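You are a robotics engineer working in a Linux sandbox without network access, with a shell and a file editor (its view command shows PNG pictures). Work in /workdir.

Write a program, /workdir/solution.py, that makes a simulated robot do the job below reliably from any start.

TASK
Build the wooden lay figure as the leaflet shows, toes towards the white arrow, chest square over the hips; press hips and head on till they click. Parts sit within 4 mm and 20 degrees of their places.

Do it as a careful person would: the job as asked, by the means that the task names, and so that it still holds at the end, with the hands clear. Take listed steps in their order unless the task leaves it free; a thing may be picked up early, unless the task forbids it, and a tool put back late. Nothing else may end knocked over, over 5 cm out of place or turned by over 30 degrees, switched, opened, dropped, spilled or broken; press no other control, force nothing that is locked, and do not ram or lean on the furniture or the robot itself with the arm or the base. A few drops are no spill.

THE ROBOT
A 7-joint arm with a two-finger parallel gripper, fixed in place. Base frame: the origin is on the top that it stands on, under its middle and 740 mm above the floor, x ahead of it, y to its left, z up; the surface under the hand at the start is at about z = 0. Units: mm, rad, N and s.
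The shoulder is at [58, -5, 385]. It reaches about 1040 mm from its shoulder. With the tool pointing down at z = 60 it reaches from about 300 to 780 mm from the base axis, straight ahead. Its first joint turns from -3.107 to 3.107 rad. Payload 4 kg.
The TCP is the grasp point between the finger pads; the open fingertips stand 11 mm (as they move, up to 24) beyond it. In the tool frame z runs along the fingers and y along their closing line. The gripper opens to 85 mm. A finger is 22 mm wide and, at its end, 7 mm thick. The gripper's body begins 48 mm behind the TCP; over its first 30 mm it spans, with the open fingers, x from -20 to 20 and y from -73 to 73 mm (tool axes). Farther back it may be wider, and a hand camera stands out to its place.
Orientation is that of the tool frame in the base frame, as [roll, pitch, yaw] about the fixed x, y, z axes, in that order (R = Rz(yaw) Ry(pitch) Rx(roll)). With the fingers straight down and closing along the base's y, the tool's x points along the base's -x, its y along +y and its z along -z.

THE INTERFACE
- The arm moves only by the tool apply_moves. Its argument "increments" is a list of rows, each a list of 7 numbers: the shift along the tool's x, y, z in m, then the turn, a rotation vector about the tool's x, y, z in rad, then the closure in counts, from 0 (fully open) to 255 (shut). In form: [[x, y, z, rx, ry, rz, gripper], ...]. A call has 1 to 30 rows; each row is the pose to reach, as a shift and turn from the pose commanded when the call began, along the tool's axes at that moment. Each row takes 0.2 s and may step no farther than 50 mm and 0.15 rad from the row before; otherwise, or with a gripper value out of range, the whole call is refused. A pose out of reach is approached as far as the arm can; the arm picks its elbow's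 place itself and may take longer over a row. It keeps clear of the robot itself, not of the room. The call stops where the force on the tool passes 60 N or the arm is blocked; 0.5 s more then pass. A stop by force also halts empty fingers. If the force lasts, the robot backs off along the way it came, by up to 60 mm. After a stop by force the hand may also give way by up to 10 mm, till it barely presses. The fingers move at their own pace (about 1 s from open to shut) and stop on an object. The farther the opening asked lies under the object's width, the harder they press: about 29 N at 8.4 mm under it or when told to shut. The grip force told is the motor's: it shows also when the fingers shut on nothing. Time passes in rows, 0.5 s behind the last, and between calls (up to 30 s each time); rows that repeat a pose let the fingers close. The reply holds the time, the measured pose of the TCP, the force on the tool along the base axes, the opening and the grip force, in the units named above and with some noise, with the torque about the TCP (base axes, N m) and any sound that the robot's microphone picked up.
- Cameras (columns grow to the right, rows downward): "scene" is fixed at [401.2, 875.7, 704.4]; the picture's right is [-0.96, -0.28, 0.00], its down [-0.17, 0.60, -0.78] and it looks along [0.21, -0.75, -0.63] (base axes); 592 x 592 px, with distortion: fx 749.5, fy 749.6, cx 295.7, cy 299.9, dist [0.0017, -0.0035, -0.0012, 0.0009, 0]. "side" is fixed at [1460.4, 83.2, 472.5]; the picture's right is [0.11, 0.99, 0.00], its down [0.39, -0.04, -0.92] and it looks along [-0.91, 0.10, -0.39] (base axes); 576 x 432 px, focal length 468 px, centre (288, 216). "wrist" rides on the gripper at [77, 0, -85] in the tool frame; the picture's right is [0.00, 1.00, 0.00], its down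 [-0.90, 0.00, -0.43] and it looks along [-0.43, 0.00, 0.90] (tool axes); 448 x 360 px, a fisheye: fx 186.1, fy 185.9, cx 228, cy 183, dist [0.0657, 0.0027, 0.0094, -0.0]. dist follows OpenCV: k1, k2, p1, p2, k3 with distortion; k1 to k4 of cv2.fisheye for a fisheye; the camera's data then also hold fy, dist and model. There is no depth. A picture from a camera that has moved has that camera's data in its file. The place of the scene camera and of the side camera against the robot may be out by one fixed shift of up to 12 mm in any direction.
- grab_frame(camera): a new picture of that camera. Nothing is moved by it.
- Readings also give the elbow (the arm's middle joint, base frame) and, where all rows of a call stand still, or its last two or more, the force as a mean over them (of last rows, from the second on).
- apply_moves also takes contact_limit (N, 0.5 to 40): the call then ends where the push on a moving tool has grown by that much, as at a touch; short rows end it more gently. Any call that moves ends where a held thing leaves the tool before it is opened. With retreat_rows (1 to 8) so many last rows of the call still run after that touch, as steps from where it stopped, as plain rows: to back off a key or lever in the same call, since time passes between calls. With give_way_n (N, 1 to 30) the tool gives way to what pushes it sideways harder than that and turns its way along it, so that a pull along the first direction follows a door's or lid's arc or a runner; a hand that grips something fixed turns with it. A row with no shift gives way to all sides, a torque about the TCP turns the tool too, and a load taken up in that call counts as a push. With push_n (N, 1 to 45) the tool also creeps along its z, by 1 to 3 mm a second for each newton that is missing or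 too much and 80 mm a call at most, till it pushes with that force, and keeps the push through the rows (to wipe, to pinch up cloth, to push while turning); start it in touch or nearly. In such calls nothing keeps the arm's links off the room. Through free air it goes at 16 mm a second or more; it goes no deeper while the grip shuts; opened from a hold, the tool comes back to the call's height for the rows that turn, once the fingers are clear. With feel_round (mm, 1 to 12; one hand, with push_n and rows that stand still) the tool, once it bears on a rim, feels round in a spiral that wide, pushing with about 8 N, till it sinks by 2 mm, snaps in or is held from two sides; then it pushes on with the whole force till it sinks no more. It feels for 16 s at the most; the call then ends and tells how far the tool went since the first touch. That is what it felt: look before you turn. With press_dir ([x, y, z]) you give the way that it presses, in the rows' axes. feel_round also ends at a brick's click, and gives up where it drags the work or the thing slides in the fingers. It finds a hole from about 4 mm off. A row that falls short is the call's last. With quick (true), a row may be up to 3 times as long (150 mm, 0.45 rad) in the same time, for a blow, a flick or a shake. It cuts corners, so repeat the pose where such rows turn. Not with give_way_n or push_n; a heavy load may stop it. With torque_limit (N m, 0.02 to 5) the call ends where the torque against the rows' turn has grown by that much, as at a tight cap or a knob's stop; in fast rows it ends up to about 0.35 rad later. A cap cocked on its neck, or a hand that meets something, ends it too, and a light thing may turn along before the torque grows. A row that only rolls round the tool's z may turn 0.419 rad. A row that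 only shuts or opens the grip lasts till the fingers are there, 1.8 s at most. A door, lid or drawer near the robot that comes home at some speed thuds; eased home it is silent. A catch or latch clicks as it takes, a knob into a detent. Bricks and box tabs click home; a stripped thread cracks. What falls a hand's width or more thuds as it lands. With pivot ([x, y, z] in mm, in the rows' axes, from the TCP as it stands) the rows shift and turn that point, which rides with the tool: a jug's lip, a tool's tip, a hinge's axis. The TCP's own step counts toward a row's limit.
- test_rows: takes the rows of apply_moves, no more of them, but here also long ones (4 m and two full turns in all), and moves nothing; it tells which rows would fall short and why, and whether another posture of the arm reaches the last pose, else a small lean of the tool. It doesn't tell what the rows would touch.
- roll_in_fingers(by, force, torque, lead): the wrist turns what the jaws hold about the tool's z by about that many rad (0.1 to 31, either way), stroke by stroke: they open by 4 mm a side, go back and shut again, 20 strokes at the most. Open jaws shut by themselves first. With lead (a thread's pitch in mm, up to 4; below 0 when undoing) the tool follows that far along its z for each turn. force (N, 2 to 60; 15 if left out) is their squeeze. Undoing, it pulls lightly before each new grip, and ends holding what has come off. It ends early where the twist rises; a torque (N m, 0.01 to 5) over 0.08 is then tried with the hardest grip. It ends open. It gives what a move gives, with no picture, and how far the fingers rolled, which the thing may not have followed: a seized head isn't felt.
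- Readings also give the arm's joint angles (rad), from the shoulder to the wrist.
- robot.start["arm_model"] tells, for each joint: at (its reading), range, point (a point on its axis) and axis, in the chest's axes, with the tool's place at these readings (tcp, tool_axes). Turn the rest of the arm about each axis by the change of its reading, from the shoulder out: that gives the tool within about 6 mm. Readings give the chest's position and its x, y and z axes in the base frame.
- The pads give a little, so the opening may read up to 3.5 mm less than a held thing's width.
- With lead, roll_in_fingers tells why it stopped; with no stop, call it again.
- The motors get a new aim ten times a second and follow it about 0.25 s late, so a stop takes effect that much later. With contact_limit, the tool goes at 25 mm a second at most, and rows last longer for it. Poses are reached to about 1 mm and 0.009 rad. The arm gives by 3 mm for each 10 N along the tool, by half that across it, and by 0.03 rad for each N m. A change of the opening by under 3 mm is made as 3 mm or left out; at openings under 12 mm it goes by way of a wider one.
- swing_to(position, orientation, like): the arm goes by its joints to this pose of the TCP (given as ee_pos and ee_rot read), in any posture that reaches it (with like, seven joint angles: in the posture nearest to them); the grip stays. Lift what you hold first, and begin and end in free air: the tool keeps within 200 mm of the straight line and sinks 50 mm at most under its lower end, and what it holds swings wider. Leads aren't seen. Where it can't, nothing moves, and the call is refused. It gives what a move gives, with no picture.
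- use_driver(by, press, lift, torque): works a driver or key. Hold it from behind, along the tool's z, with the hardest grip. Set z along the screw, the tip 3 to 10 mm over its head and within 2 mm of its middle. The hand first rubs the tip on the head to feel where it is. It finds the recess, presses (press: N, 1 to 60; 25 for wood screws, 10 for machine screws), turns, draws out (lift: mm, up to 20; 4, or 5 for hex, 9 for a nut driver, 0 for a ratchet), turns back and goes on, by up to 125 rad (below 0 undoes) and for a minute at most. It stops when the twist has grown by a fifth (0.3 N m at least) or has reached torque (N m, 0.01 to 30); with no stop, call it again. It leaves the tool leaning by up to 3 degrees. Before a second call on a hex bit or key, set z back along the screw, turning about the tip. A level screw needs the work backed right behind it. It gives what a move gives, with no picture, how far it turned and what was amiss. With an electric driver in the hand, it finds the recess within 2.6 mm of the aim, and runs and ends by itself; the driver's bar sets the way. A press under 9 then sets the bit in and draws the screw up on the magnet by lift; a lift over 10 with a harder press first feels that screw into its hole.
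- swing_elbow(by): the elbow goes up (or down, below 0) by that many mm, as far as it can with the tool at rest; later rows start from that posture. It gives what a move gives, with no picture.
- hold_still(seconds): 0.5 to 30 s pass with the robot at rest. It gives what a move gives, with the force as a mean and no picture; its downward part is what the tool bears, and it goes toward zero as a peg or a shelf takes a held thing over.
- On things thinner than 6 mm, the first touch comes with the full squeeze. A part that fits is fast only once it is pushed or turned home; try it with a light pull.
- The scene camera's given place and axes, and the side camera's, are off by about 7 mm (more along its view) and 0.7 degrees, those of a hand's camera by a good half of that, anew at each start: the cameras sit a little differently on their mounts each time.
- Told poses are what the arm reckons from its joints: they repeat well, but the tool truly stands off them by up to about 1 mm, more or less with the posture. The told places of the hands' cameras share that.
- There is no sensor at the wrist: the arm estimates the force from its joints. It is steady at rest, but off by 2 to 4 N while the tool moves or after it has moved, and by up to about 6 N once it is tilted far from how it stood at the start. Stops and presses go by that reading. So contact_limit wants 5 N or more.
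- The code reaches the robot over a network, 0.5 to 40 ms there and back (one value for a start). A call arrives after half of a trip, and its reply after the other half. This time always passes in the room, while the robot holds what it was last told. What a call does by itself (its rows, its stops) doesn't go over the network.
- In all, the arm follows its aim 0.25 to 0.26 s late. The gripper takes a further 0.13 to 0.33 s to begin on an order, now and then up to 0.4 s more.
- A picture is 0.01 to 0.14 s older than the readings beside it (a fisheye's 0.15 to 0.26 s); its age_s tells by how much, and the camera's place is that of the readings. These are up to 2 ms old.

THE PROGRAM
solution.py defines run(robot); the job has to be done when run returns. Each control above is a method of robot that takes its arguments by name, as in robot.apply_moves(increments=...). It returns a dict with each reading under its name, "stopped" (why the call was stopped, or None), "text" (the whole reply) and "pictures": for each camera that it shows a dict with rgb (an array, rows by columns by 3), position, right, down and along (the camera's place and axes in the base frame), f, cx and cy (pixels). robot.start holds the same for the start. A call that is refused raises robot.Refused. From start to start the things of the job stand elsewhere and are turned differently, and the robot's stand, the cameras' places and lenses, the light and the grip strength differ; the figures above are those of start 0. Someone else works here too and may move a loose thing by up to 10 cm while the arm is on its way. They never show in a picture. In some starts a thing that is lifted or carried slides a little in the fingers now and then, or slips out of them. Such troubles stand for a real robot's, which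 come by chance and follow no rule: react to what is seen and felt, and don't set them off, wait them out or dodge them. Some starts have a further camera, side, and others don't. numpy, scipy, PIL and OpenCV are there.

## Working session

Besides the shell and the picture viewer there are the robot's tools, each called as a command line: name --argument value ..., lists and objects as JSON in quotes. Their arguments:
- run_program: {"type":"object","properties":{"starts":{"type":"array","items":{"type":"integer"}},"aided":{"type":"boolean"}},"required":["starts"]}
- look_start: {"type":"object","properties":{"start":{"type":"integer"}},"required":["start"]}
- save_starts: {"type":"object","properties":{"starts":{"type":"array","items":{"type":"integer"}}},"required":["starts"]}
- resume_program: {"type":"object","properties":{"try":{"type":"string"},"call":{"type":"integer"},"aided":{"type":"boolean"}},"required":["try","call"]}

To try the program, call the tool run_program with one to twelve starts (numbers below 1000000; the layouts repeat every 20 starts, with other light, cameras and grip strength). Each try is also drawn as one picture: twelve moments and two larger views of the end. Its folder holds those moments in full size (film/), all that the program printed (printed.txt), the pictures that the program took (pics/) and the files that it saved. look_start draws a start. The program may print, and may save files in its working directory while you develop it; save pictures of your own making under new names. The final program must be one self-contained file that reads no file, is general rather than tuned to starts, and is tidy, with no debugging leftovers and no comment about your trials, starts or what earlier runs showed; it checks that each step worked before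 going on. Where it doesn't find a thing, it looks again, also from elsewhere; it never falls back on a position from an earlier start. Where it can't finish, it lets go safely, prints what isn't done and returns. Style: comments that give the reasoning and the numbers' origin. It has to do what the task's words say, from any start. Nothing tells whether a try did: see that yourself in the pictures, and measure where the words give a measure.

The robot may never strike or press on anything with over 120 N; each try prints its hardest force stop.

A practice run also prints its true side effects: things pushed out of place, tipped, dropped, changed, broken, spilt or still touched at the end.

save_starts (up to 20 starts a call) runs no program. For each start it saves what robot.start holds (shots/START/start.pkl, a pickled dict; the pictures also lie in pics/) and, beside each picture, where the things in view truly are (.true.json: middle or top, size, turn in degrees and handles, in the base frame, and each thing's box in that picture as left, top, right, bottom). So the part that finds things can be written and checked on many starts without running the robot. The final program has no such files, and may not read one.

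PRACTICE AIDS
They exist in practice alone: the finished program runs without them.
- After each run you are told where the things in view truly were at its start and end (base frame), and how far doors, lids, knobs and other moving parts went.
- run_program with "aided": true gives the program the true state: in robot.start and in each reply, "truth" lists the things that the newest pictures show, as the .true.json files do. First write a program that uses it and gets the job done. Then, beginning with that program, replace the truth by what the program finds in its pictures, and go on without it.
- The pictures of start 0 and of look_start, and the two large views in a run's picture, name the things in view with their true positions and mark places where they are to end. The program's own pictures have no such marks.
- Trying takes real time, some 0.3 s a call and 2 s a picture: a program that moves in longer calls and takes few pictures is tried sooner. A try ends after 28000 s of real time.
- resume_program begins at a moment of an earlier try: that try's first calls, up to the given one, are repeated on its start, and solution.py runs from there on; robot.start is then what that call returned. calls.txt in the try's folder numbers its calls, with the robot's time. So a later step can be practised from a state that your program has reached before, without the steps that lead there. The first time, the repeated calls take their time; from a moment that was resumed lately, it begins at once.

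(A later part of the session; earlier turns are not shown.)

View /workdir/w/a.png

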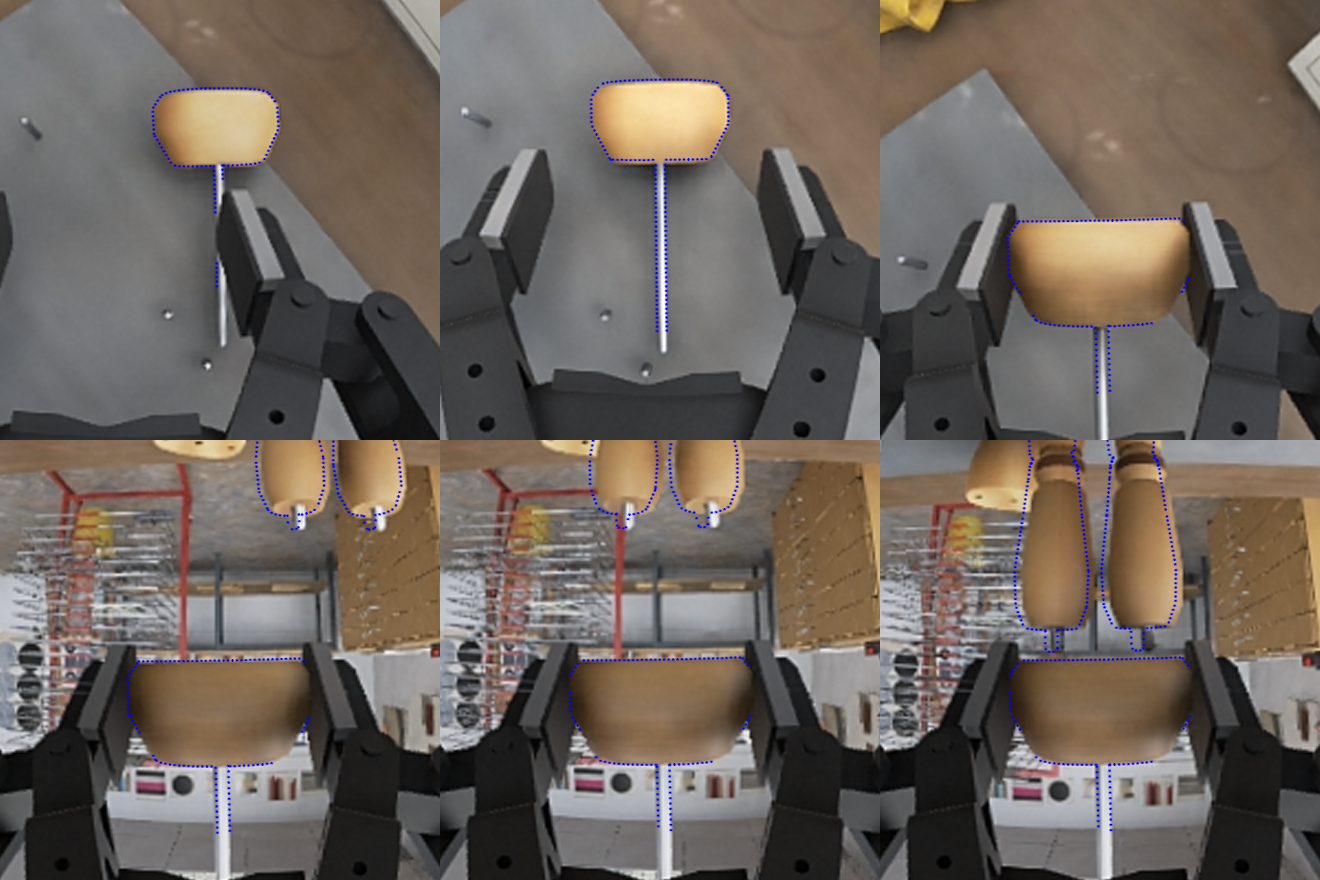

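```bash
cd /workdir; ls; ls src w runs; wc -l src/*; cat w/bld.sh w/mk.sh
```

```text
__pycache__
bak
pics
runs
shots
solution.py
src
start0
w
runs:
002_start14
003_start14
004_start14
005_start0
005_start1
006_start22
006_start24
006_start27
006_start30
006_start32
006_start39
007_start39
008_start39
009_start30
009_start39
010_start30
011_start30
011_start39

src:
a_head.py
b_kin.py
d_shape.py
e_view.py
f_room.py
g_drive.py
h_find.py
i_parts.py
j_plan.py
k_survey.py
l_figure.py
m_job.py

w:
a.png
b.png
ba0.py
bld.sh
cal14.pkl
core.py
det.py
dev_hook.py
exp1.py
exp2.py
explore2.py
explore3.py
geo.py
ld.py
lg.py
m0.png
m1.png
m2.png
m3.png
mk.sh
mont.py
o1.txt
o2.txt
parts0.pkl
parts1.pkl
parts22.pkl
parts24.pkl
parts27.pkl
parts30.pkl
parts32.pkl
parts39.pkl
pl.py
rect.py
shapes1.pkl
shp.py
shp1.py
t1.py
tr.py
viz.py
    91 src/a_head.py
   111 src/b_kin.py
   192 src/d_shape.py
   274 src/e_view.py
    73 src/f_room.py
   179 src/g_drive.py
   104 src/h_find.py
   197 src/i_parts.py
   286 src/j_plan.py
    96 src/k_survey.py
   108 src/l_figure.py
   367 src/m_job.py
  2078 total
cd /workdir; cat src/[a-z]_*.py > w/core.py
cd /workdir; sh w/bld.sh; cat w/core.py w/dev_hook.py w/${1:-exp1}.py > solution.py; python -m py_compile solution.py
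```

```bash
cd /workdir; cat src/a_head.py src/b_kin.py src/c_*.py
```

```text
import functools
from dataclasses import dataclass

import cv2
import numpy as np
from numpy.linalg import inv
from scipy import ndimage
from scipy.spatial import ConvexHull, cKDTree
from scipy.spatial.transform import Rotation

X, Y, Z = np.eye(3)


# --------------------------------------------------------------------------
# Poses are 4 x 4 matrices, in mm and rad.
# --------------------------------------------------------------------------

def unit(v):
    v = np.asarray(v, float)
    return v / np.maximum(np.linalg.norm(v, axis=-1, keepdims=True), 1e-12)


def frame(rotation=None, position=(0, 0, 0)):
    T = np.eye(4)
    if rotation is not None:
        T[:3, :3] = rotation
    T[:3, 3] = position
    return T


def shift(v):
    return frame(None, v)


def turn(rotvec, about=(0, 0, 0)):
    R = cv2.Rodrigues(np.asarray(rotvec, float))[0]
    return frame(R, np.asarray(about, float) - R @ about)


def axes(y, z, position=(0, 0, 0)):
    """The frame with this z axis whose y axis comes nearest to y."""
    z = unit(z)
    x = unit(np.cross(y, z))
    return frame(np.column_stack([x, np.cross(z, x), z]), position)


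def apply(T, points):
    return np.asarray(points, float) @ T[:3, :3].T + T[:3, 3]


def rotvec(T):
    return Rotation.from_matrix(T[..., :3, :3]).as_rotvec()


def angle(a, b):
    return np.arccos(np.clip(np.sum(unit(a) * unit(b), axis=-1), -1, 1))


def heading(yaw):
    return np.array([np.cos(yaw), np.sin(yaw), 0.0])


def between(A, B, share):
    """The pose that lies this share of the straight way from A to B."""
    D = inv(A) @ B
    return A @ shift(share * D[:3, 3]) @ turn(share * rotvec(D))


def grid(*ranges):
    return np.stack(np.meshgrid(*ranges, indexing="ij"), -1).reshape(-1, len(ranges)).astype(float)


def span(low, high, step):
    return np.linspace(low, high, max(2, int(np.ceil((high - low) / step)) + 1))


def box_points(low, high, step):
    """Points on the faces of an upright box."""
    points = grid(*[span(a, b, step) for a, b in zip(low, high)])
    return points[(np.isclose(points, low) | np.isclose(points, high)).any(1)]


def thin(points, step):
    """One of the points from each cube of this size."""
    return points[np.unique(np.round(points / step) @ [1, 4096, 4096 ** 2], return_index=True)[1]]


class Trouble(Exception):
    """A step did not work out; the message says which."""


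# --------------------------------------------------------------------------
# The arm: its joints, and the room that it and the hand take up
# --------------------------------------------------------------------------

class Kinematics:
    """Forward and inverse kinematics from robot.start["arm_model"], for many postures at once."""

    def __init__(self, start):
        model = start["arm_model"]
        chest = frame(np.array(start["chest axes"], float).T, start["chest position"])
        self.at = np.array(model["at"], float)
        self.low, self.high = np.array(model["range"], float).T
        self.points = apply(chest, model["point"])
        self.axes = unit(np.array(model["axis"], float) @ chest[:3, :3].T)
        self.cross = np.array([np.cross(np.eye(3), a) for a in self.axes])
        tool = Rotation.from_matrix(np.array(model["tool_axes"], float).T).as_matrix()
        self.tool = chest @ frame(tool, model["tcp"])
        self.upper = np.linalg.norm(self.points[3] - self.points[1])
        self.fore = np.linalg.norm(self.points[5] - self.points[3])
        self.wrist = np.linalg.norm(self.tool[:3, 3] - self.points[5])

    def forward(self, q):
        """Tool poses, joint points and joint axes."""
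        d = np.atleast_2d(q) - self.at
        R, t = np.tile(np.eye(3), (len(d), 1, 1)), np.zeros((len(d), 3))
        points, along = np.zeros((2, len(d), 7, 3))
        for i, K in enumerate(self.cross):
            points[:, i], along[:, i] = R @ self.points[i] + t, R @ self.axes[i]
            R = R @ (np.eye(3) + np.sin(d[:, i, None, None]) * K + (1 - np.cos(d[:, i, None, None])) * (K @ K))
            t = points[:, i] - R @ self.points[i]
        T = np.tile(np.eye(4), (len(d), 1, 1))
        T[:, :3, :3], T[:, :3, 3] = R @ self.tool[:3, :3], R @ self.tool[:3, 3] + t
        return T, points, along

    def solve(self, goals, q, steps=12, margin=0.08):
        """Damped least squares from the postures q; gives the postures, and which of them arrived."""
        q = np.array(np.atleast_2d(q), float)
        goals = np.broadcast_to(goals, (len(q), 4, 4))
        lever = 200.0  # mm that count as much as one rad
        for step in range(steps + 1):
            T, points, along = self.forward(q)
            miss = np.hstack([goals[:, :3, 3] - T[:, :3, 3],
                              lever * rotvec(goals[:, :3, :3] @ T[:, :3, :3].transpose(0, 2, 1))])
            arrived = np.linalg.norm(miss, axis=1) < 1.0
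            if step == steps or arrived.all():
                return q, arrived
            J = np.concatenate([np.cross(along, T[:, None, :3, 3] - points), lever * along], 2)
            move = (J @ np.linalg.solve(J.transpose(0, 2, 1) @ J + 100 * np.eye(6), miss[..., None]))[..., 0]
            move /= np.maximum(1, np.abs(move).max(1, keepdims=True) / 0.4)
            q = np.clip(q + move, self.low + margin, self.high - margin)

    def postures(self, goal):
        """Elbow-up postures for a tool pose: five leans of the elbow, the wrist folded either way."""
        reach = goal[:3, 3] - self.wrist * goal[:3, 2] - self.points[1]
        fold = (reach @ reach - self.upper ** 2 - self.fore ** 2) / (2 * self.upper * self.fore)
        if abs(fold) > 0.995:
            return np.zeros((0, 7))
        bend, bearing = np.arccos(fold), np.arctan2(reach[1], reach[0])
        lift = angle(reach, Z) - np.arctan2(self.fore * np.sin(bend), self.upper + self.fore * fold)
        seeds = np.array([[bearing + 0.6 * lean * np.sin(bend), max(lift, 0.1), lean, bend, 0, 0, 0]
                          for lean in (0, -0.5, 0.5, -1.1, 1.1)])
        # The last three joints are z-y-z angles of the tool against the stretched-out wrist.
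        rest = self.forward(seeds)[0][:, :3, :3].transpose(0, 2, 1) @ goal[:3, :3]
        b = np.arccos(np.clip(rest[:, 2, 2], -1, 1))
        a, c = np.arctan2(rest[:, 1, 2], rest[:, 0, 2]), np.arctan2(rest[:, 2, 1], -rest[:, 2, 0])
        seeds = np.vstack([seeds, seeds])
        seeds[:, 4:] = np.vstack([np.column_stack([-a, -b, -c]), np.column_stack([np.pi - a, b, np.pi - c])])
        seeds = (seeds + np.pi) % (2 * np.pi) - np.pi
        q, arrived = self.solve(goal, np.clip(seeds, self.low + 0.1, self.high - 0.1))
        return q[arrived]

    def strain(self, q):
        """How awkward postures are: near a joint's end, the elbow stretched or leaning, the wrist folded backwards."""
        room = np.minimum(q - self.low, self.high - q)
        ends = (np.maximum(0, 1 - room / [0.5, 0.3, 0.5, 0.55, 0.6, 0.3, 0.6]) ** 2).sum(-1)
        return 2 * ends + 0.25 * np.abs(q[..., 2]) + 0.4 * np.abs(q[..., 4]) * (q[..., 5] < 0)


def finger_tip(width):
    """How far the fingertips stand beyond the TCP: they swing on 57 mm links, from 11 (open) to 24 mm."""
    return np.sqrt(57.15 ** 2 - (width / 2 - 4.9) ** 2) - 32.8


@functools.lru_cache(maxsize=None)
def hand_boxes(width):
    """The hand at this opening, as boxes (low and high corner) in the tool frame."""
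    h, tip = width / 2, finger_tip(width)
    half = [([-11, h, tip - 20], [11, h + 7.5, tip]),
            ([-11, h, tip - 38], [11, h + 13, tip - 20]),
            ([-14, h, tip - 52], [14, h + 26, tip - 38]),
            ([-20, 0, -105], [20, max(h + 31, 60), -48]),
            ([-20, 0.5 * h, -48], [20, h + 31, tip - 48])]
    mirrored = [([a[0], -b[1], a[2]], [b[0], -a[1], b[2]]) for a, b in half]
    body = [([-41, -41, -175], [41, 41, -74]),  # the gripper's housing and the wrist
            ([-60, -20, -112], [-35, 20, -64]),  # a box opposite the camera
            ([35, -17, -120], [100, 17, -80]),  # the camera on its bracket
            ([35, -47, -185], [80, 47, -135])]  # the arm's own camera housing
    return np.array(half + mirrored + body, float)


def box_gap(points, boxes):
    """Distance of each point from the nearest box, negative inside."""
    out = np.abs(points[..., None, :] - boxes.mean(1)) - (boxes[:, 1] - boxes[:, 0]) / 2
    return (np.linalg.norm(np.maximum(out, 0), axis=-1) + np.minimum(out.max(-1), 0)).min(-1)


def segment_gap(points, a, b):
    along = np.clip((points - a) @ (b - a) / ((b - a) @ (b - a)), 0, 1)
    return np.linalg.norm(points - a - along[:, None] * (b - a), axis=1)

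cat: 'src/c_*.py': No such file or directory
```

```bash
cd /workdir; cat src/d_shape.py src/e_view.py
```

```text
# --------------------------------------------------------------------------
# Shapes of the things
# --------------------------------------------------------------------------

WOODS = ("light", "dark")


class Loft:
    """A solid through cross-sections along its own z axis.

    Each section is (z, half-width in x[, half-width in y[, middle in y]]); power 2 makes it
    an ellipse, a high power a rectangle.
    """

    def __init__(self, colour, sections, power=2.0, place=np.eye(4), sides=32):
        self.colour, self.power, self.place = colour, power, place
        self.sections = np.array([(list(s) + [s[1], 0][len(s) - 2:]) for s in sections], float)
        ends = self.sections[[0, -1]] * [1, 0.001, 0.001, 1]
        z, rx, ry, middle = np.vstack([ends[0], self.sections, ends[1]]).T[..., None]
        t = np.arange(sides) * 2 * np.pi / sides
        size = (np.abs(np.cos(t)) ** power + np.abs(np.sin(t)) ** power) ** (1 / power)
        mesh = np.stack([rx * np.cos(t) / size, ry * np.sin(t) / size + middle, z + 0 * t], -1)
        self.mesh = mesh = apply(place, mesh)
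        self.middle = (mesh.min((0, 1)) + mesh.max((0, 1))) / 2
        self.radius = np.linalg.norm(mesh - self.middle, axis=2).max()
        onward = np.roll(mesh, -1, 1)
        self.normals = unit(np.cross(onward[1:] - mesh[:-1], mesh[1:] - onward[:-1]))
        self.middles = (mesh[1:] + onward[:-1]) / 2
        # Every edge of the mesh, with the two faces that meet in it.
        index = np.arange(mesh.shape[0] * sides).reshape(-1, sides)
        self.edges = np.vstack([
            np.stack([index[1:-1], np.roll(index[1:-1], -1, 1), index[:-2], index[1:-1]], -1).reshape(-1, 4),
            np.stack([index[:-1], index[1:], np.roll(index[:-1], 1, 1), index[:-1]], -1).reshape(-1, 4)])

    def inside(self, points):
        x, y, z = np.moveaxis(apply(inv(self.place), points), -1, 0)
        heights = self.sections[:, 0]
        rx, ry, middle = (np.interp(z, heights, column) for column in self.sections.T[1:])
        hit = (z > heights[0]) & (z < heights[-1]) & (np.abs(x) < rx) & (np.abs(y - middle) < ry)
        hit[hit] = np.abs(x / rx)[hit] ** self.power + np.abs((y - middle) / ry)[hit] ** self.power < 1
        return hit

    def hides(self, eye, points, behind):
        """Whether the lines of sight to the points meet the solid; without behind, only before the points."""
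        rays = unit(points - eye)
        nearest = rays @ (self.middle - eye)
        close = np.linalg.norm(eye + nearest[:, None] * rays - self.middle, axis=1) < self.radius
        hit = np.zeros(len(points), bool)
        if close.any():
            depth = nearest[close, None] + span(-self.radius, self.radius, max(2.5, self.radius / 30))
            met = self.inside(eye + depth[..., None] * rays[close, None]) & (depth > 0)
            if not behind:
                met &= depth < np.linalg.norm(points[close] - eye, axis=1)[:, None] - 1.5
            hit[close] = met.any(1)
        return hit

    def outline(self, eye, step):
        """Points of the outline as seen from eye, about step rad apart, with their outward normals."""
        normals, corners = self.normals.reshape(-1, 3), self.mesh.reshape(-1, 3)
        facing = np.sum(normals * (eye - self.middles.reshape(-1, 3)), 1) > 0
        a, b, left, right = self.edges[facing[self.edges[:, 2]] != facing[self.edges[:, 3]]].T
        length = np.concatenate([[0], np.cumsum(angle(corners[a] - eye, corners[b] - eye))])
        along = np.interp(np.arange(step / 2, length[-1], step), length, np.arange(len(length)))
        i = along.astype(int)
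        edge = corners[b[i]] - corners[a[i]]
        points = corners[a[i]] + (along - i)[:, None] * edge
        out = unit(np.cross(edge, points - eye))
        return points, out * np.sign(np.sum(out * (normals[left[i]] + normals[right[i]]), 1))[:, None]

    def surface(self, step):
        """Points all over the solid, about step mm apart."""
        mesh = self.mesh
        for axis in (0, 1):
            mesh = np.moveaxis(np.concatenate([mesh, mesh[:, :1]], 1) if axis else mesh, axis, 0)
            mesh = np.concatenate([np.linspace(a, b, int(np.linalg.norm(b - a, axis=-1).max() / step * 2) + 2)
                                   for a, b in zip(mesh, mesh[1:])])
        return thin(mesh.reshape(-1, 3), step)


class Shape:
    """A rigid thing made of lofts; holes are (mouth, outward direction), marks are flat painted lofts."""

    def __init__(self, lofts, holes=(), marks=(), step=2.0):
        self.lofts, self.holes, self.marks = lofts, holes, marks
        self.points = np.vstack([loft.surface(step) for loft in lofts])
        corners = np.vstack([loft.mesh.reshape(-1, 3) for loft in lofts])
        self.hull = corners[ConvexHull(corners).vertices]
        self.middle = (corners.min(0) + corners.max(0)) / 2
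        self.half = corners.max(0) - self.middle
        self.radius = np.linalg.norm(corners - self.middle, axis=1).max()
        if any(loft.colour in WOODS for loft in lofts):
            # Probes lie just inside and just outside the wood; the core is its thickest place.
            cells = self.middle + grid(*[np.arange(-half - 7, half + 7, 1.5) for half in self.half])
            solid = np.any([loft.inside(cells) for loft in lofts if loft.colour in WOODS], 0)
            depth = cKDTree(np.vstack([loft.surface(step) for loft in lofts if loft.colour in WOODS])).query(cells)[0]
            self.core = cells[np.argmax(depth * solid)]
            self.probes = [np.random.default_rng(0).permutation(cells[keep])[:70]
                           for keep in (solid & (depth > 1.5) & (depth < 5), ~solid & (depth > 3) & (depth < 7))]

    def inside(self, points):
        return np.any([loft.inside(points) for loft in self.lofts], 0)

    def hides(self, eye, points, behind=True):
        return np.any([loft.hides(eye, points, behind) for loft in self.lofts], 0)


def block(colour, low, high):
    half, middle = np.subtract(high, low) / 2, np.add(high, low) / 2
    return Loft(colour, [(-half[2], *half[:2]), (half[2], *half[:2])], 200, shift(middle), sides=8)


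def rod(low, high, x=0.0, y=0.0):
    return Loft("steel", [(low, 1.2), (low + 1, 1.8), (high - 1, 1.8), (high, 1.2)], place=shift([x, y, 0]), sides=12)


# All sizes were measured on calibrated close-ups. A part's frame is the one that it has in the
# standing figure: z up along its bore or pin, the toes towards -y, the origin where it seats.
BORE = 2.4                          # radius of the holes
LEG_X, SHOULDER_X = 12.4, 21.0      # from the figure's middle to a leg rod and to a shoulder hole
BOARD_TOP, DISC_TOP, ROD_TOP = 9.0, 25.0, 150.0
DISC_RADIUS = 50.0                  # of the disc's flat top
BOARD_HALF = np.array([320.0, 135.0])
FORWARD, OUTWARD = axes(Z, -Y), axes(Z, X)
SHAPES = {
    "shin": Shape([Loft("light", [(0, 7.2), (6, 7.4), (17.3, 6.2), (33.7, 8.3), (41, 9.1), (62, 7.2)]),
                   Loft("light", [(7, 7.5, 5.9, 5.9), (29.5, 7.2, 2.4, 2.4)], 10, FORWARD)],
                  [(62 * Z, Z), (0 * Z, -Z)]),
    "thigh": Shape([Loft("dark", [(0, 5.8), (5, 7.7)]),
                    Loft("light", [(5, 7.7), (9.4, 8), (22, 9.1), (39.5, 11), (49.8, 10.4), (56, 7.9)])],
                   [(56 * Z, Z)]),
    "hips": Shape([Loft("light", [(0, 23.1, 14.1), (4.5, 26.1, 15.7), (14.8, 25.8, 15.1), (27.7, 18.7, 10.7)], 2.7),
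                   rod(27, 102)], [(x * X, -Z) for x in (-LEG_X, LEG_X)]),
    "ball": Shape([Loft("dark", [(0, 8.7), (4.2, 12.1), (8, 13), (11.8, 12.1), (16, 8.7)])],
                  [(16 * Z, Z), (0 * Z, -Z)]),
    "chest": Shape([Loft("light", [(0, 18.3, 10.8), (13.3, 22.8, 13.8), (33.5, 28.4, 17.3), (50, 28.4, 17.2)], 2.6)],
                   [(x * X + 50 * Z, Z) for x in (-SHOULDER_X, 0, SHOULDER_X)] + [(0 * Z, -Z)]),
    "arm": Shape([Loft("light", [(-93.8, 2.6), (-88.2, 5.5), (-79.4, 5.6), (-73.5, 4.2), (-52.5, 6.2), (-46.3, 5.4),
                                 (-12.6, 7.3), (0, 6)], place=shift(17.3 * X)),
                  Loft("dark", [(-5.5, 4.7, 4.7, 5.7), (-4, 5.7, 5.7, 5.7), (15.6, 5.7, 5.7, 5.7), (21.5, 4.7, 3.4, 3.4)],
                       6, OUTWARD),
                  rod(-22, 0.5)]),
    "head": Shape([Loft("light", [(0, 5.8), (7.8, 6.1), (9.7, 7.7), (15.4, 11.7), (26.7, 14.1), (34.1, 13.3),
                                  (39.9, 9.6), (43, 4.2)])], [(0 * Z, -Z)]),
    # The stand, the board and the leaflet have their origins on the table.
    "stand": Shape([Loft("black", [(BOARD_TOP, 55), (21.2, 55), (DISC_TOP, DISC_RADIUS)], sides=96),
                    rod(DISC_TOP - 1, ROD_TOP, -LEG_X), rod(DISC_TOP - 1, ROD_TOP, LEG_X)],
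                   marks=[Loft("white", [(35.3, 12.8, 0.15), (48.5, 0.1, 0.15)], 200, shift(DISC_TOP * Z) @ FORWARD, 8)],
                   step=2.5),
    "board": Shape([block("grey", [*-BOARD_HALF, BOARD_TOP - 1], [*BOARD_HALF, BOARD_TOP])], step=50),
    # On the board: a T-shaped holder and the pins on which the parts may be kept.
    "holder": Shape([block("light", [240, 41, BOARD_TOP], [260, 59, 87]), block("light", [220, 40, 87], [280, 60, 109])],
                    step=4),
    "pins": Shape([rod(BOARD_TOP, BOARD_TOP + height, x, y) for x, y, height in
                   [(-250, 60, 22), (-140, -60, 22), (150, 70, 22), (140, -60, 22),
                    (-140 - LEG_X, 60, 8), (-140 + LEG_X, 60, 8), (250, -70, 8)]]),
    # A wedge; its origin is the middle of its front edge.
    "leaflet": Shape([Loft("white", [(0, 210, 96, 96), (265, 210, 2, 141)], 200, sides=8)], step=12),
}
PARTS = {"shin": 2, "thigh": 2, "hips": 1, "ball": 1, "chest": 1, "arm": 2, "head": 1}
ROUND = ("thigh", "ball", "head")  # turned on a lathe: alike all round
# Hips and chest have no front or back, and the ball has no top.
TWINS = {"hips": [np.eye(4), turn(np.pi * Z)], "chest": [np.eye(4), turn(np.pi * Z)],
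         "ball": [np.eye(4), turn(np.pi * X, 8 * Z)]}
# The directions in a part that can point down when it is at rest.
RESTS = {"shin": [(0, 0, -1), (1, 0, -0.03), (-1, 0, -0.03)], "thigh": [(0, 0, -1), (0, -1, -0.09), (0, 0, 1)],
         "hips": [(0, 1, 0.15), (0, 0, -1)], "ball": [(0, 0, -1), (0, -1, 0)],
         "chest": [(0, 0, -1), (0, 1, -0.17), (0, 0, 1)], "arm": [(0, 1, -0.02), (0, -1, -0.02)],
         "head": [(0, -1, -0.25), (0, 0, -1)]}


def alike(kind):
    """The turns that leave a part looking the same; round ones in steps of 15 degrees."""
    spins = [turn(Z * yaw) for yaw in np.arange(24) * np.pi / 12] if kind in ROUND else [np.eye(4)]
    return [spin @ twin for spin in spins for twin in TWINS.get(kind, [np.eye(4)])]


def nearest_alike(kind, pose, model):
    """Of the poses that put a part just where this pose does, the one most like the model."""
    poses = [pose @ twin for twin in TWINS.get(kind, [np.eye(4)])]
    if kind in ROUND:
        poses = [axes(model[:3, 1], T[:3, 2], T[:3, 3]) for T in poses]
    return max(poses, key=lambda T: np.sum(T[:3, :3] * model[:3, :3]))


def rest_poses(kind):
    """The ways in which a part may rest on a level top at z = 0, its middle over the origin."""
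    shape, poses = SHAPES[kind], []
    for down in RESTS[kind]:
        pose = axes(Y if down[1] == 0 else X, -np.array(down, float)).T
        corners, middle = apply(pose, shape.hull), apply(pose, shape.middle)
        poses.append(shift([-middle[0], -middle[1], -corners[:, 2].min()]) @ pose)
    return poses
# --------------------------------------------------------------------------
# Pictures, and fitting shapes to them
# --------------------------------------------------------------------------

# The wrist camera's told place in the tool frame.
MOUNT = axes([-0.9026, 0, -0.4304], [-0.4304, 0, 0.9026], [76.85, 0, -84.66])


class Mounting:
    """How a camera truly sits against its told place; all its pictures share this."""

    def __init__(self):
        self.error = np.eye(4)


class View:
    """One picture. For the wrist camera, width is the hand's opening, since the hand shows in it."""

    def __init__(self, picture, mounting, width=None):
        self.rgb, self.mounting, self.width = np.ascontiguousarray(picture["rgb"]), mounting, width
        told = np.column_stack([picture[name] for name in ("right", "down", "along")])
        self.told = frame(Rotation.from_matrix(told).as_matrix(), picture["position"])
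        self.tool = self.told @ inv(MOUNT)
        self.focal = np.array([picture["f"], picture.get("fy", picture["f"])], float)
        self.centre = np.array([picture["cx"], picture["cy"]], float)
        self.fisheye = picture.get("model") == "fisheye"
        self.lens = np.array(picture.get("dist", np.zeros(5)), float)
        self.field = self.maps = None
        self.carried = []  # the part in the hand, where it was for this picture
        lab = cv2.cvtColor(self.rgb.astype(np.float32) / 255, cv2.COLOR_RGB2Lab)
        # Shading changes lightness more than colour, so colour counts double.
        self.lab = cv2.GaussianBlur(lab, (0, 0), 0.6) * np.float32([1, 2, 2])

    @property
    def pose(self):
        return self.told @ self.mounting.error

    @property
    def eye(self):
        return self.pose[:3, 3]

    def pixels(self, local):
        """Where points given in the camera's frame show in the picture."""
        k, flat = self.lens, np.linalg.norm(local[..., :2], axis=-1, keepdims=True) + 1e-9
        if self.fisheye:
            t = np.arctan2(flat, local[..., 2:])
            xy = local[..., :2] / flat * t * (1 + t ** 2 * (k[0] + t ** 2 * (k[1] + t ** 2 * (k[2] + t ** 2 * k[3]))))
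        else:
            xy = local[..., :2] / np.maximum(local[..., 2:], 1e-3)
            r2 = np.minimum(np.sum(xy ** 2, -1, keepdims=True), 1)
            xy = xy * (1 + r2 * (k[0] + r2 * k[1]) + 2 * (xy @ k[[3, 2]])[..., None]) + r2 * k[[3, 2]]
        return xy * self.focal + self.centre

    def project(self, points):
        return self.pixels(apply(inv(self.pose), points))

    def shows(self, points, border=3):
        """Whether the points lie in the picture and are not behind the hand."""
        uv = self.project(points)
        seen = ((uv > border) & (uv < np.array(self.rgb.shape[1::-1]) - 1 - border)).all(-1)
        if self.fisheye:
            seen &= np.linalg.norm(uv - self.centre, axis=-1) < 0.48 * self.rgb.shape[1] - border
        if self.width is not None:
            seen[seen] = ~behind_hand(apply(inv(self.tool), self.eye), apply(inv(self.tool), points[seen]), self.width)
        return seen

    def open_field(self):
        """A mask of the pixels that show the room, not the lens's rim or the hand."""
        if self.field is None:
            self.field = np.ones(self.rgb.shape[:2], np.uint8)
            if self.fisheye:
                self.field[:] = 0
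                cv2.circle(self.field, tuple(map(int, self.centre)), int(0.48 * self.rgb.shape[1]), 1, -1)
            if self.width is not None:
                for low, high in hand_boxes(self.width)[:10]:
                    uv = self.project(apply(self.tool, box_points(low - 2, high + 2, 15)))
                    cv2.fillConvexPoly(self.field, cv2.convexHull(uv.astype(np.int32)), 0)
            self.field = self.field > 0
        return self.field

    def silhouette(self, points):
        """A mask of the pixels that the convex solid through these points covers."""
        rays = unit(apply(inv(self.pose), points))
        mask = np.zeros(self.rgb.shape[:2], np.uint8)
        cv2.fillConvexPoly(mask, cv2.convexHull(np.int32(self.pixels(rays) * 8)), 1, shift=3)
        return mask > 0

    def sample(self, image, uv):
        """The image's values at a two-dimensional array of pixel places."""
        uv = uv.astype(np.float32)
        return cv2.remap(image, uv[..., 0], uv[..., 1], cv2.INTER_LINEAR, borderMode=cv2.BORDER_REPLICATE)

    def find_edges(self, uv, normals, reach):
        """For each line through uv along its normal: how far off the best edge lies (px), and its strength."""
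        offsets = np.arange(-reach - 1, reach + 1.1, 0.5)
        lines = uv[:, None] + offsets[:, None] * normals[:, None]
        aside = 0.7 * normals[:, None, ::-1] * [1, -1]
        colour = (self.sample(self.lab, lines + aside) + self.sample(self.lab, lines - aside)) / 2
        slope, offsets = np.linalg.norm(colour[:, 2:] - colour[:, :-2], axis=2), offsets[1:-1]
        peak = (slope[:, 1:-1] >= slope[:, :-2]) & (slope[:, 1:-1] > slope[:, 2:])
        worth = peak * np.sqrt(slope[:, 1:-1]) * np.exp(-(offsets[1:-1] / reach) ** 2)
        rows, best = np.arange(len(uv)), worth.argmax(1) + 1
        before, top, after = (slope[rows, best + i] for i in (-1, 0, 1))
        fine = np.clip(0.5 * (before - after) / np.minimum(before - 2 * top + after, -1e-6), -1, 1)
        return offsets[best] + 0.5 * fine, top * (worth.max(1) > 0)

    def find_hole(self, uv, radius, reach):
        """The middle of the dark spot of about this radius (px) within reach of uv, or None."""
        half = int(reach + 3 * radius + 3)
        middle = np.round(uv)
        around = grid(*[np.arange(-half, half + 1)] * 2)[:, ::-1].reshape(2 * half + 1, -1, 2)
        red = self.sample(self.rgb[..., 0], middle + around).astype(np.float32)
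        size = 2 * int(1.5 * radius + 1.5) + 1
        filled = cv2.morphologyEx(red, cv2.MORPH_CLOSE, cv2.getStructuringElement(cv2.MORPH_ELLIPSE, (size, size)))
        dark = (filled - red) / (filled + 10)
        score = cv2.GaussianBlur(dark, (0, 0), radius / 2) * (np.linalg.norm(around, axis=2) < reach + 1)
        best = np.unravel_index(score.argmax(), score.shape)
        if score[best] < 0.28:
            return None
        weight = np.maximum(dark - 0.3 * dark[best], 0) * (np.linalg.norm(around - around[best], axis=2) < radius + 2.5)
        return middle + np.tensordot(weight, around, 2) / weight.sum()


def behind_hand(eye, points, width):
    """Whether the fingers or the palm lie between eye and the points (all in the tool frame)."""
    boxes = hand_boxes(width)[:10] + [[-1.0], [1.0]]
    rays = points - eye
    rays = np.where(np.abs(rays) < 1e-6, 1e-6, rays)
    ends = (boxes - eye)[None] / rays[:, None, None]
    enter, leave = ends.min(2).max(2), ends.max(2).min(2)
    return ((enter < leave) & (enter < 1) & (leave > 0)).any(1)


class Body:
    """A shape at a pose."""

    def __init__(self, kind, pose):
        self.kind, self.shape, self.pose = kind, SHAPES[kind], pose
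        self.seen = 0  # how many points of its outline the last fit's pictures showed

    @property
    def middle(self):
        return apply(self.pose, self.shape.middle)

    def cloud(self):
        return apply(self.pose, self.shape.points)

    def hides(self, eye, points, behind=True):
        back = inv(self.pose)
        return self.shape.hides(apply(back, eye), apply(back, points), behind)

    def outline(self, view, others=(), spacing=2.0):
        """The visible outline in a picture: points, outward normals, and each point's colour."""
        eye, found = apply(inv(self.pose), view.eye), []
        for loft in list(self.shape.lofts) + list(self.shape.marks):
            points, normals = loft.outline(eye, spacing / view.focal[0])
            # Wood in front of the same wood gives no edge to speak of; steel and paint always do.
            free = ~self.shape.hides(eye, points + 0.8 * normals, loft.colour in WOODS)
            found.append((points[free], normals[free], np.full(free.sum(), loft.colour)))
        points, normals, colours = map(np.concatenate, zip(*found))
        points, normals = apply(self.pose, points), normals @ self.pose[:3, :3].T
        seen = view.shows(points)
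        for other in [*others, *view.carried]:
            if other is not self:
                seen[seen] = ~other.hides(view.eye, points[seen] + normals[seen], other.kind in PARTS)
        return points[seen], normals[seen], colours[seen]

    def measure(self, view, others, reach):
        """Compare the body with a picture.

        Gives rows of (point, direction in the picture, miss along it in px, weight), and the
        share of the outline that has an edge within a pixel.
        """
        points, normals, colours = self.outline(view, others)
        if len(points) < 8:
            return np.zeros((0, 7)), (0, 0)
        uv = view.project(points)
        across = unit(view.project(points + 0.1 * normals) - uv)
        miss, strength = view.find_edges(uv, across, reach)
        # Neighbouring points err alike (shading, a slightly wrong shape), so each counts for little.
        weight = np.clip((strength - 1.5) / 6, 0, 1) * np.where(colours == "steel", 0.6, 1.0)
        rows = [np.column_stack([points, across, miss, weight])]
        wood = colours != "steel"
        tally = np.sum((np.abs(miss) < 1) * np.clip((strength - 1) / 3, 0, 1) * wood), wood.sum()
        for mouth, outward in self.shape.holes:
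            mouth, outward = apply(self.pose, [mouth]), self.pose[:3, :3] @ outward
            radius = BORE * view.focal[0] / np.linalg.norm(view.eye - mouth)
            rim = mouth + outward + 4 * np.vstack([self.pose[:3, :2].T, -self.pose[:3, :2].T])
            if (radius < 1.4 or angle(outward, view.eye - mouth[0]) > 1.05 or not view.shows(rim).all()
                    or any(other.hides(view.eye, rim, False).any() for other in [self, *others, *view.carried])):
                continue
            spot = view.find_hole(view.project(mouth[0]), radius, reach)
            if spot is not None:
                rows.append(np.column_stack([mouth[[0, 0]], np.eye(2), spot - view.project(mouth[0]), [30, 30]]))
        return np.vstack(rows), tally


class Group:
    """Bodies that are fitted as one rigid thing."""

    def __init__(self, bodies):
        self.bodies, self.shape = bodies, bodies[0].shape

    @property
    def pose(self):
        return self.bodies[0].pose

    @pose.setter
    def pose(self, pose):
        move = pose @ inv(self.pose)
        for body in self.bodies:
            body.pose = move @ body.pose

    @property
    def middle(self):
        return self.bodies[0].middle

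    def measure(self, view, others, reach):
        rows, tallies = zip(*[body.measure(view, others, reach) for body in self.bodies])
        return np.vstack(rows), np.sum(tallies, 0)


def pixel_slopes(view, rows):
    """How the measured direction of each row changes as its point moves (px per mm, base axes)."""
    uv = view.project(rows[:, :3])
    return np.column_stack([np.sum((view.project(rows[:, :3] + 0.05 * e) - uv) * rows[:, 3:5], 1) / 0.05
                            for e in np.eye(3)])


def fit(bodies, views, others=(), reaches=(6, 4, 3, 2, 2), doubt=(10, 0.3), hold=None, mounting=None):
    """Move the bodies till their outlines and holes agree with the pictures.

    doubt (mm, rad) is how far off the present poses may be. hold(body) may give further rows
    (slopes against the body's shift and turn, and the miss), such as that it rests on the table.
    With a mounting, that camera's error is fitted too. Gives each body's share of matched outline.
    """
    first = [body.pose for body in bodies]
    size = 6 * len(bodies) + 6
    for reach in reaches:
        slopes, misses, weights, tallies = [np.zeros((0, size))], [[]], [[]], np.zeros((len(bodies), 2))
        for i, body in enumerate(bodies):
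            for view in views:
                rows, tally = body.measure(view, others, reach)
                tallies[i] += tally
                g = pixel_slopes(view, rows)
                J = np.zeros((len(rows), size))
                J[:, 6 * i:6 * i + 6] = np.hstack([g, np.cross(rows[:, :3] - body.middle, g)])
                if view.mounting is mounting:
                    R = view.pose[:3, :3]
                    J[:, -6:] = -np.hstack([g @ R, np.cross(rows[:, :3] - view.eye, g) @ R])
                slopes.append(J), misses.append(rows[:, 5]), weights.append(rows[:, 6])
        J, miss, weight = map(np.concatenate, (slopes, misses, weights))
        A, b = np.zeros((size, size)), np.zeros(size)
        for i, body in enumerate(bodies):
            own = slice(6 * i, 6 * i + 6)
            back = np.concatenate([apply(first[i], body.shape.middle) - body.middle, rotvec(first[i] @ inv(body.pose))])
            rows = np.column_stack([np.eye(6), back]) / np.repeat(doubt, 3)[:, None]
            if hold:
                rows = np.vstack([rows, hold(body)])
            A[own, own], b[own] = rows[:, :6].T @ rows[:, :6], rows[:, :6].T @ rows[:, 6]
        A[-6:, -6:] = np.diag(np.repeat([5.0, 0.01], 3) ** -2)
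        step = np.zeros(size)
        for scale in np.geomspace(reach, max(0.5, reach / 5), 6):
            w = weight / (1 + ((miss - J @ step) / scale) ** 2) ** 2
            step = np.linalg.solve(A + J.T @ (J * w[:, None]), b + J.T @ (miss * w))
        for body, move in zip(bodies, step.reshape(-1, 6)):
            body.pose = shift(move[:3]) @ turn(move[3:], body.middle) @ body.pose
        if mounting:
            mounting.error = mounting.error @ shift(step[-6:-3]) @ turn(step[-3:])
    for body, tally in zip(bodies, tallies):
        body.seen = tally[1]
    return tallies[:, 0] / np.maximum(tallies[:, 1], 1)
```

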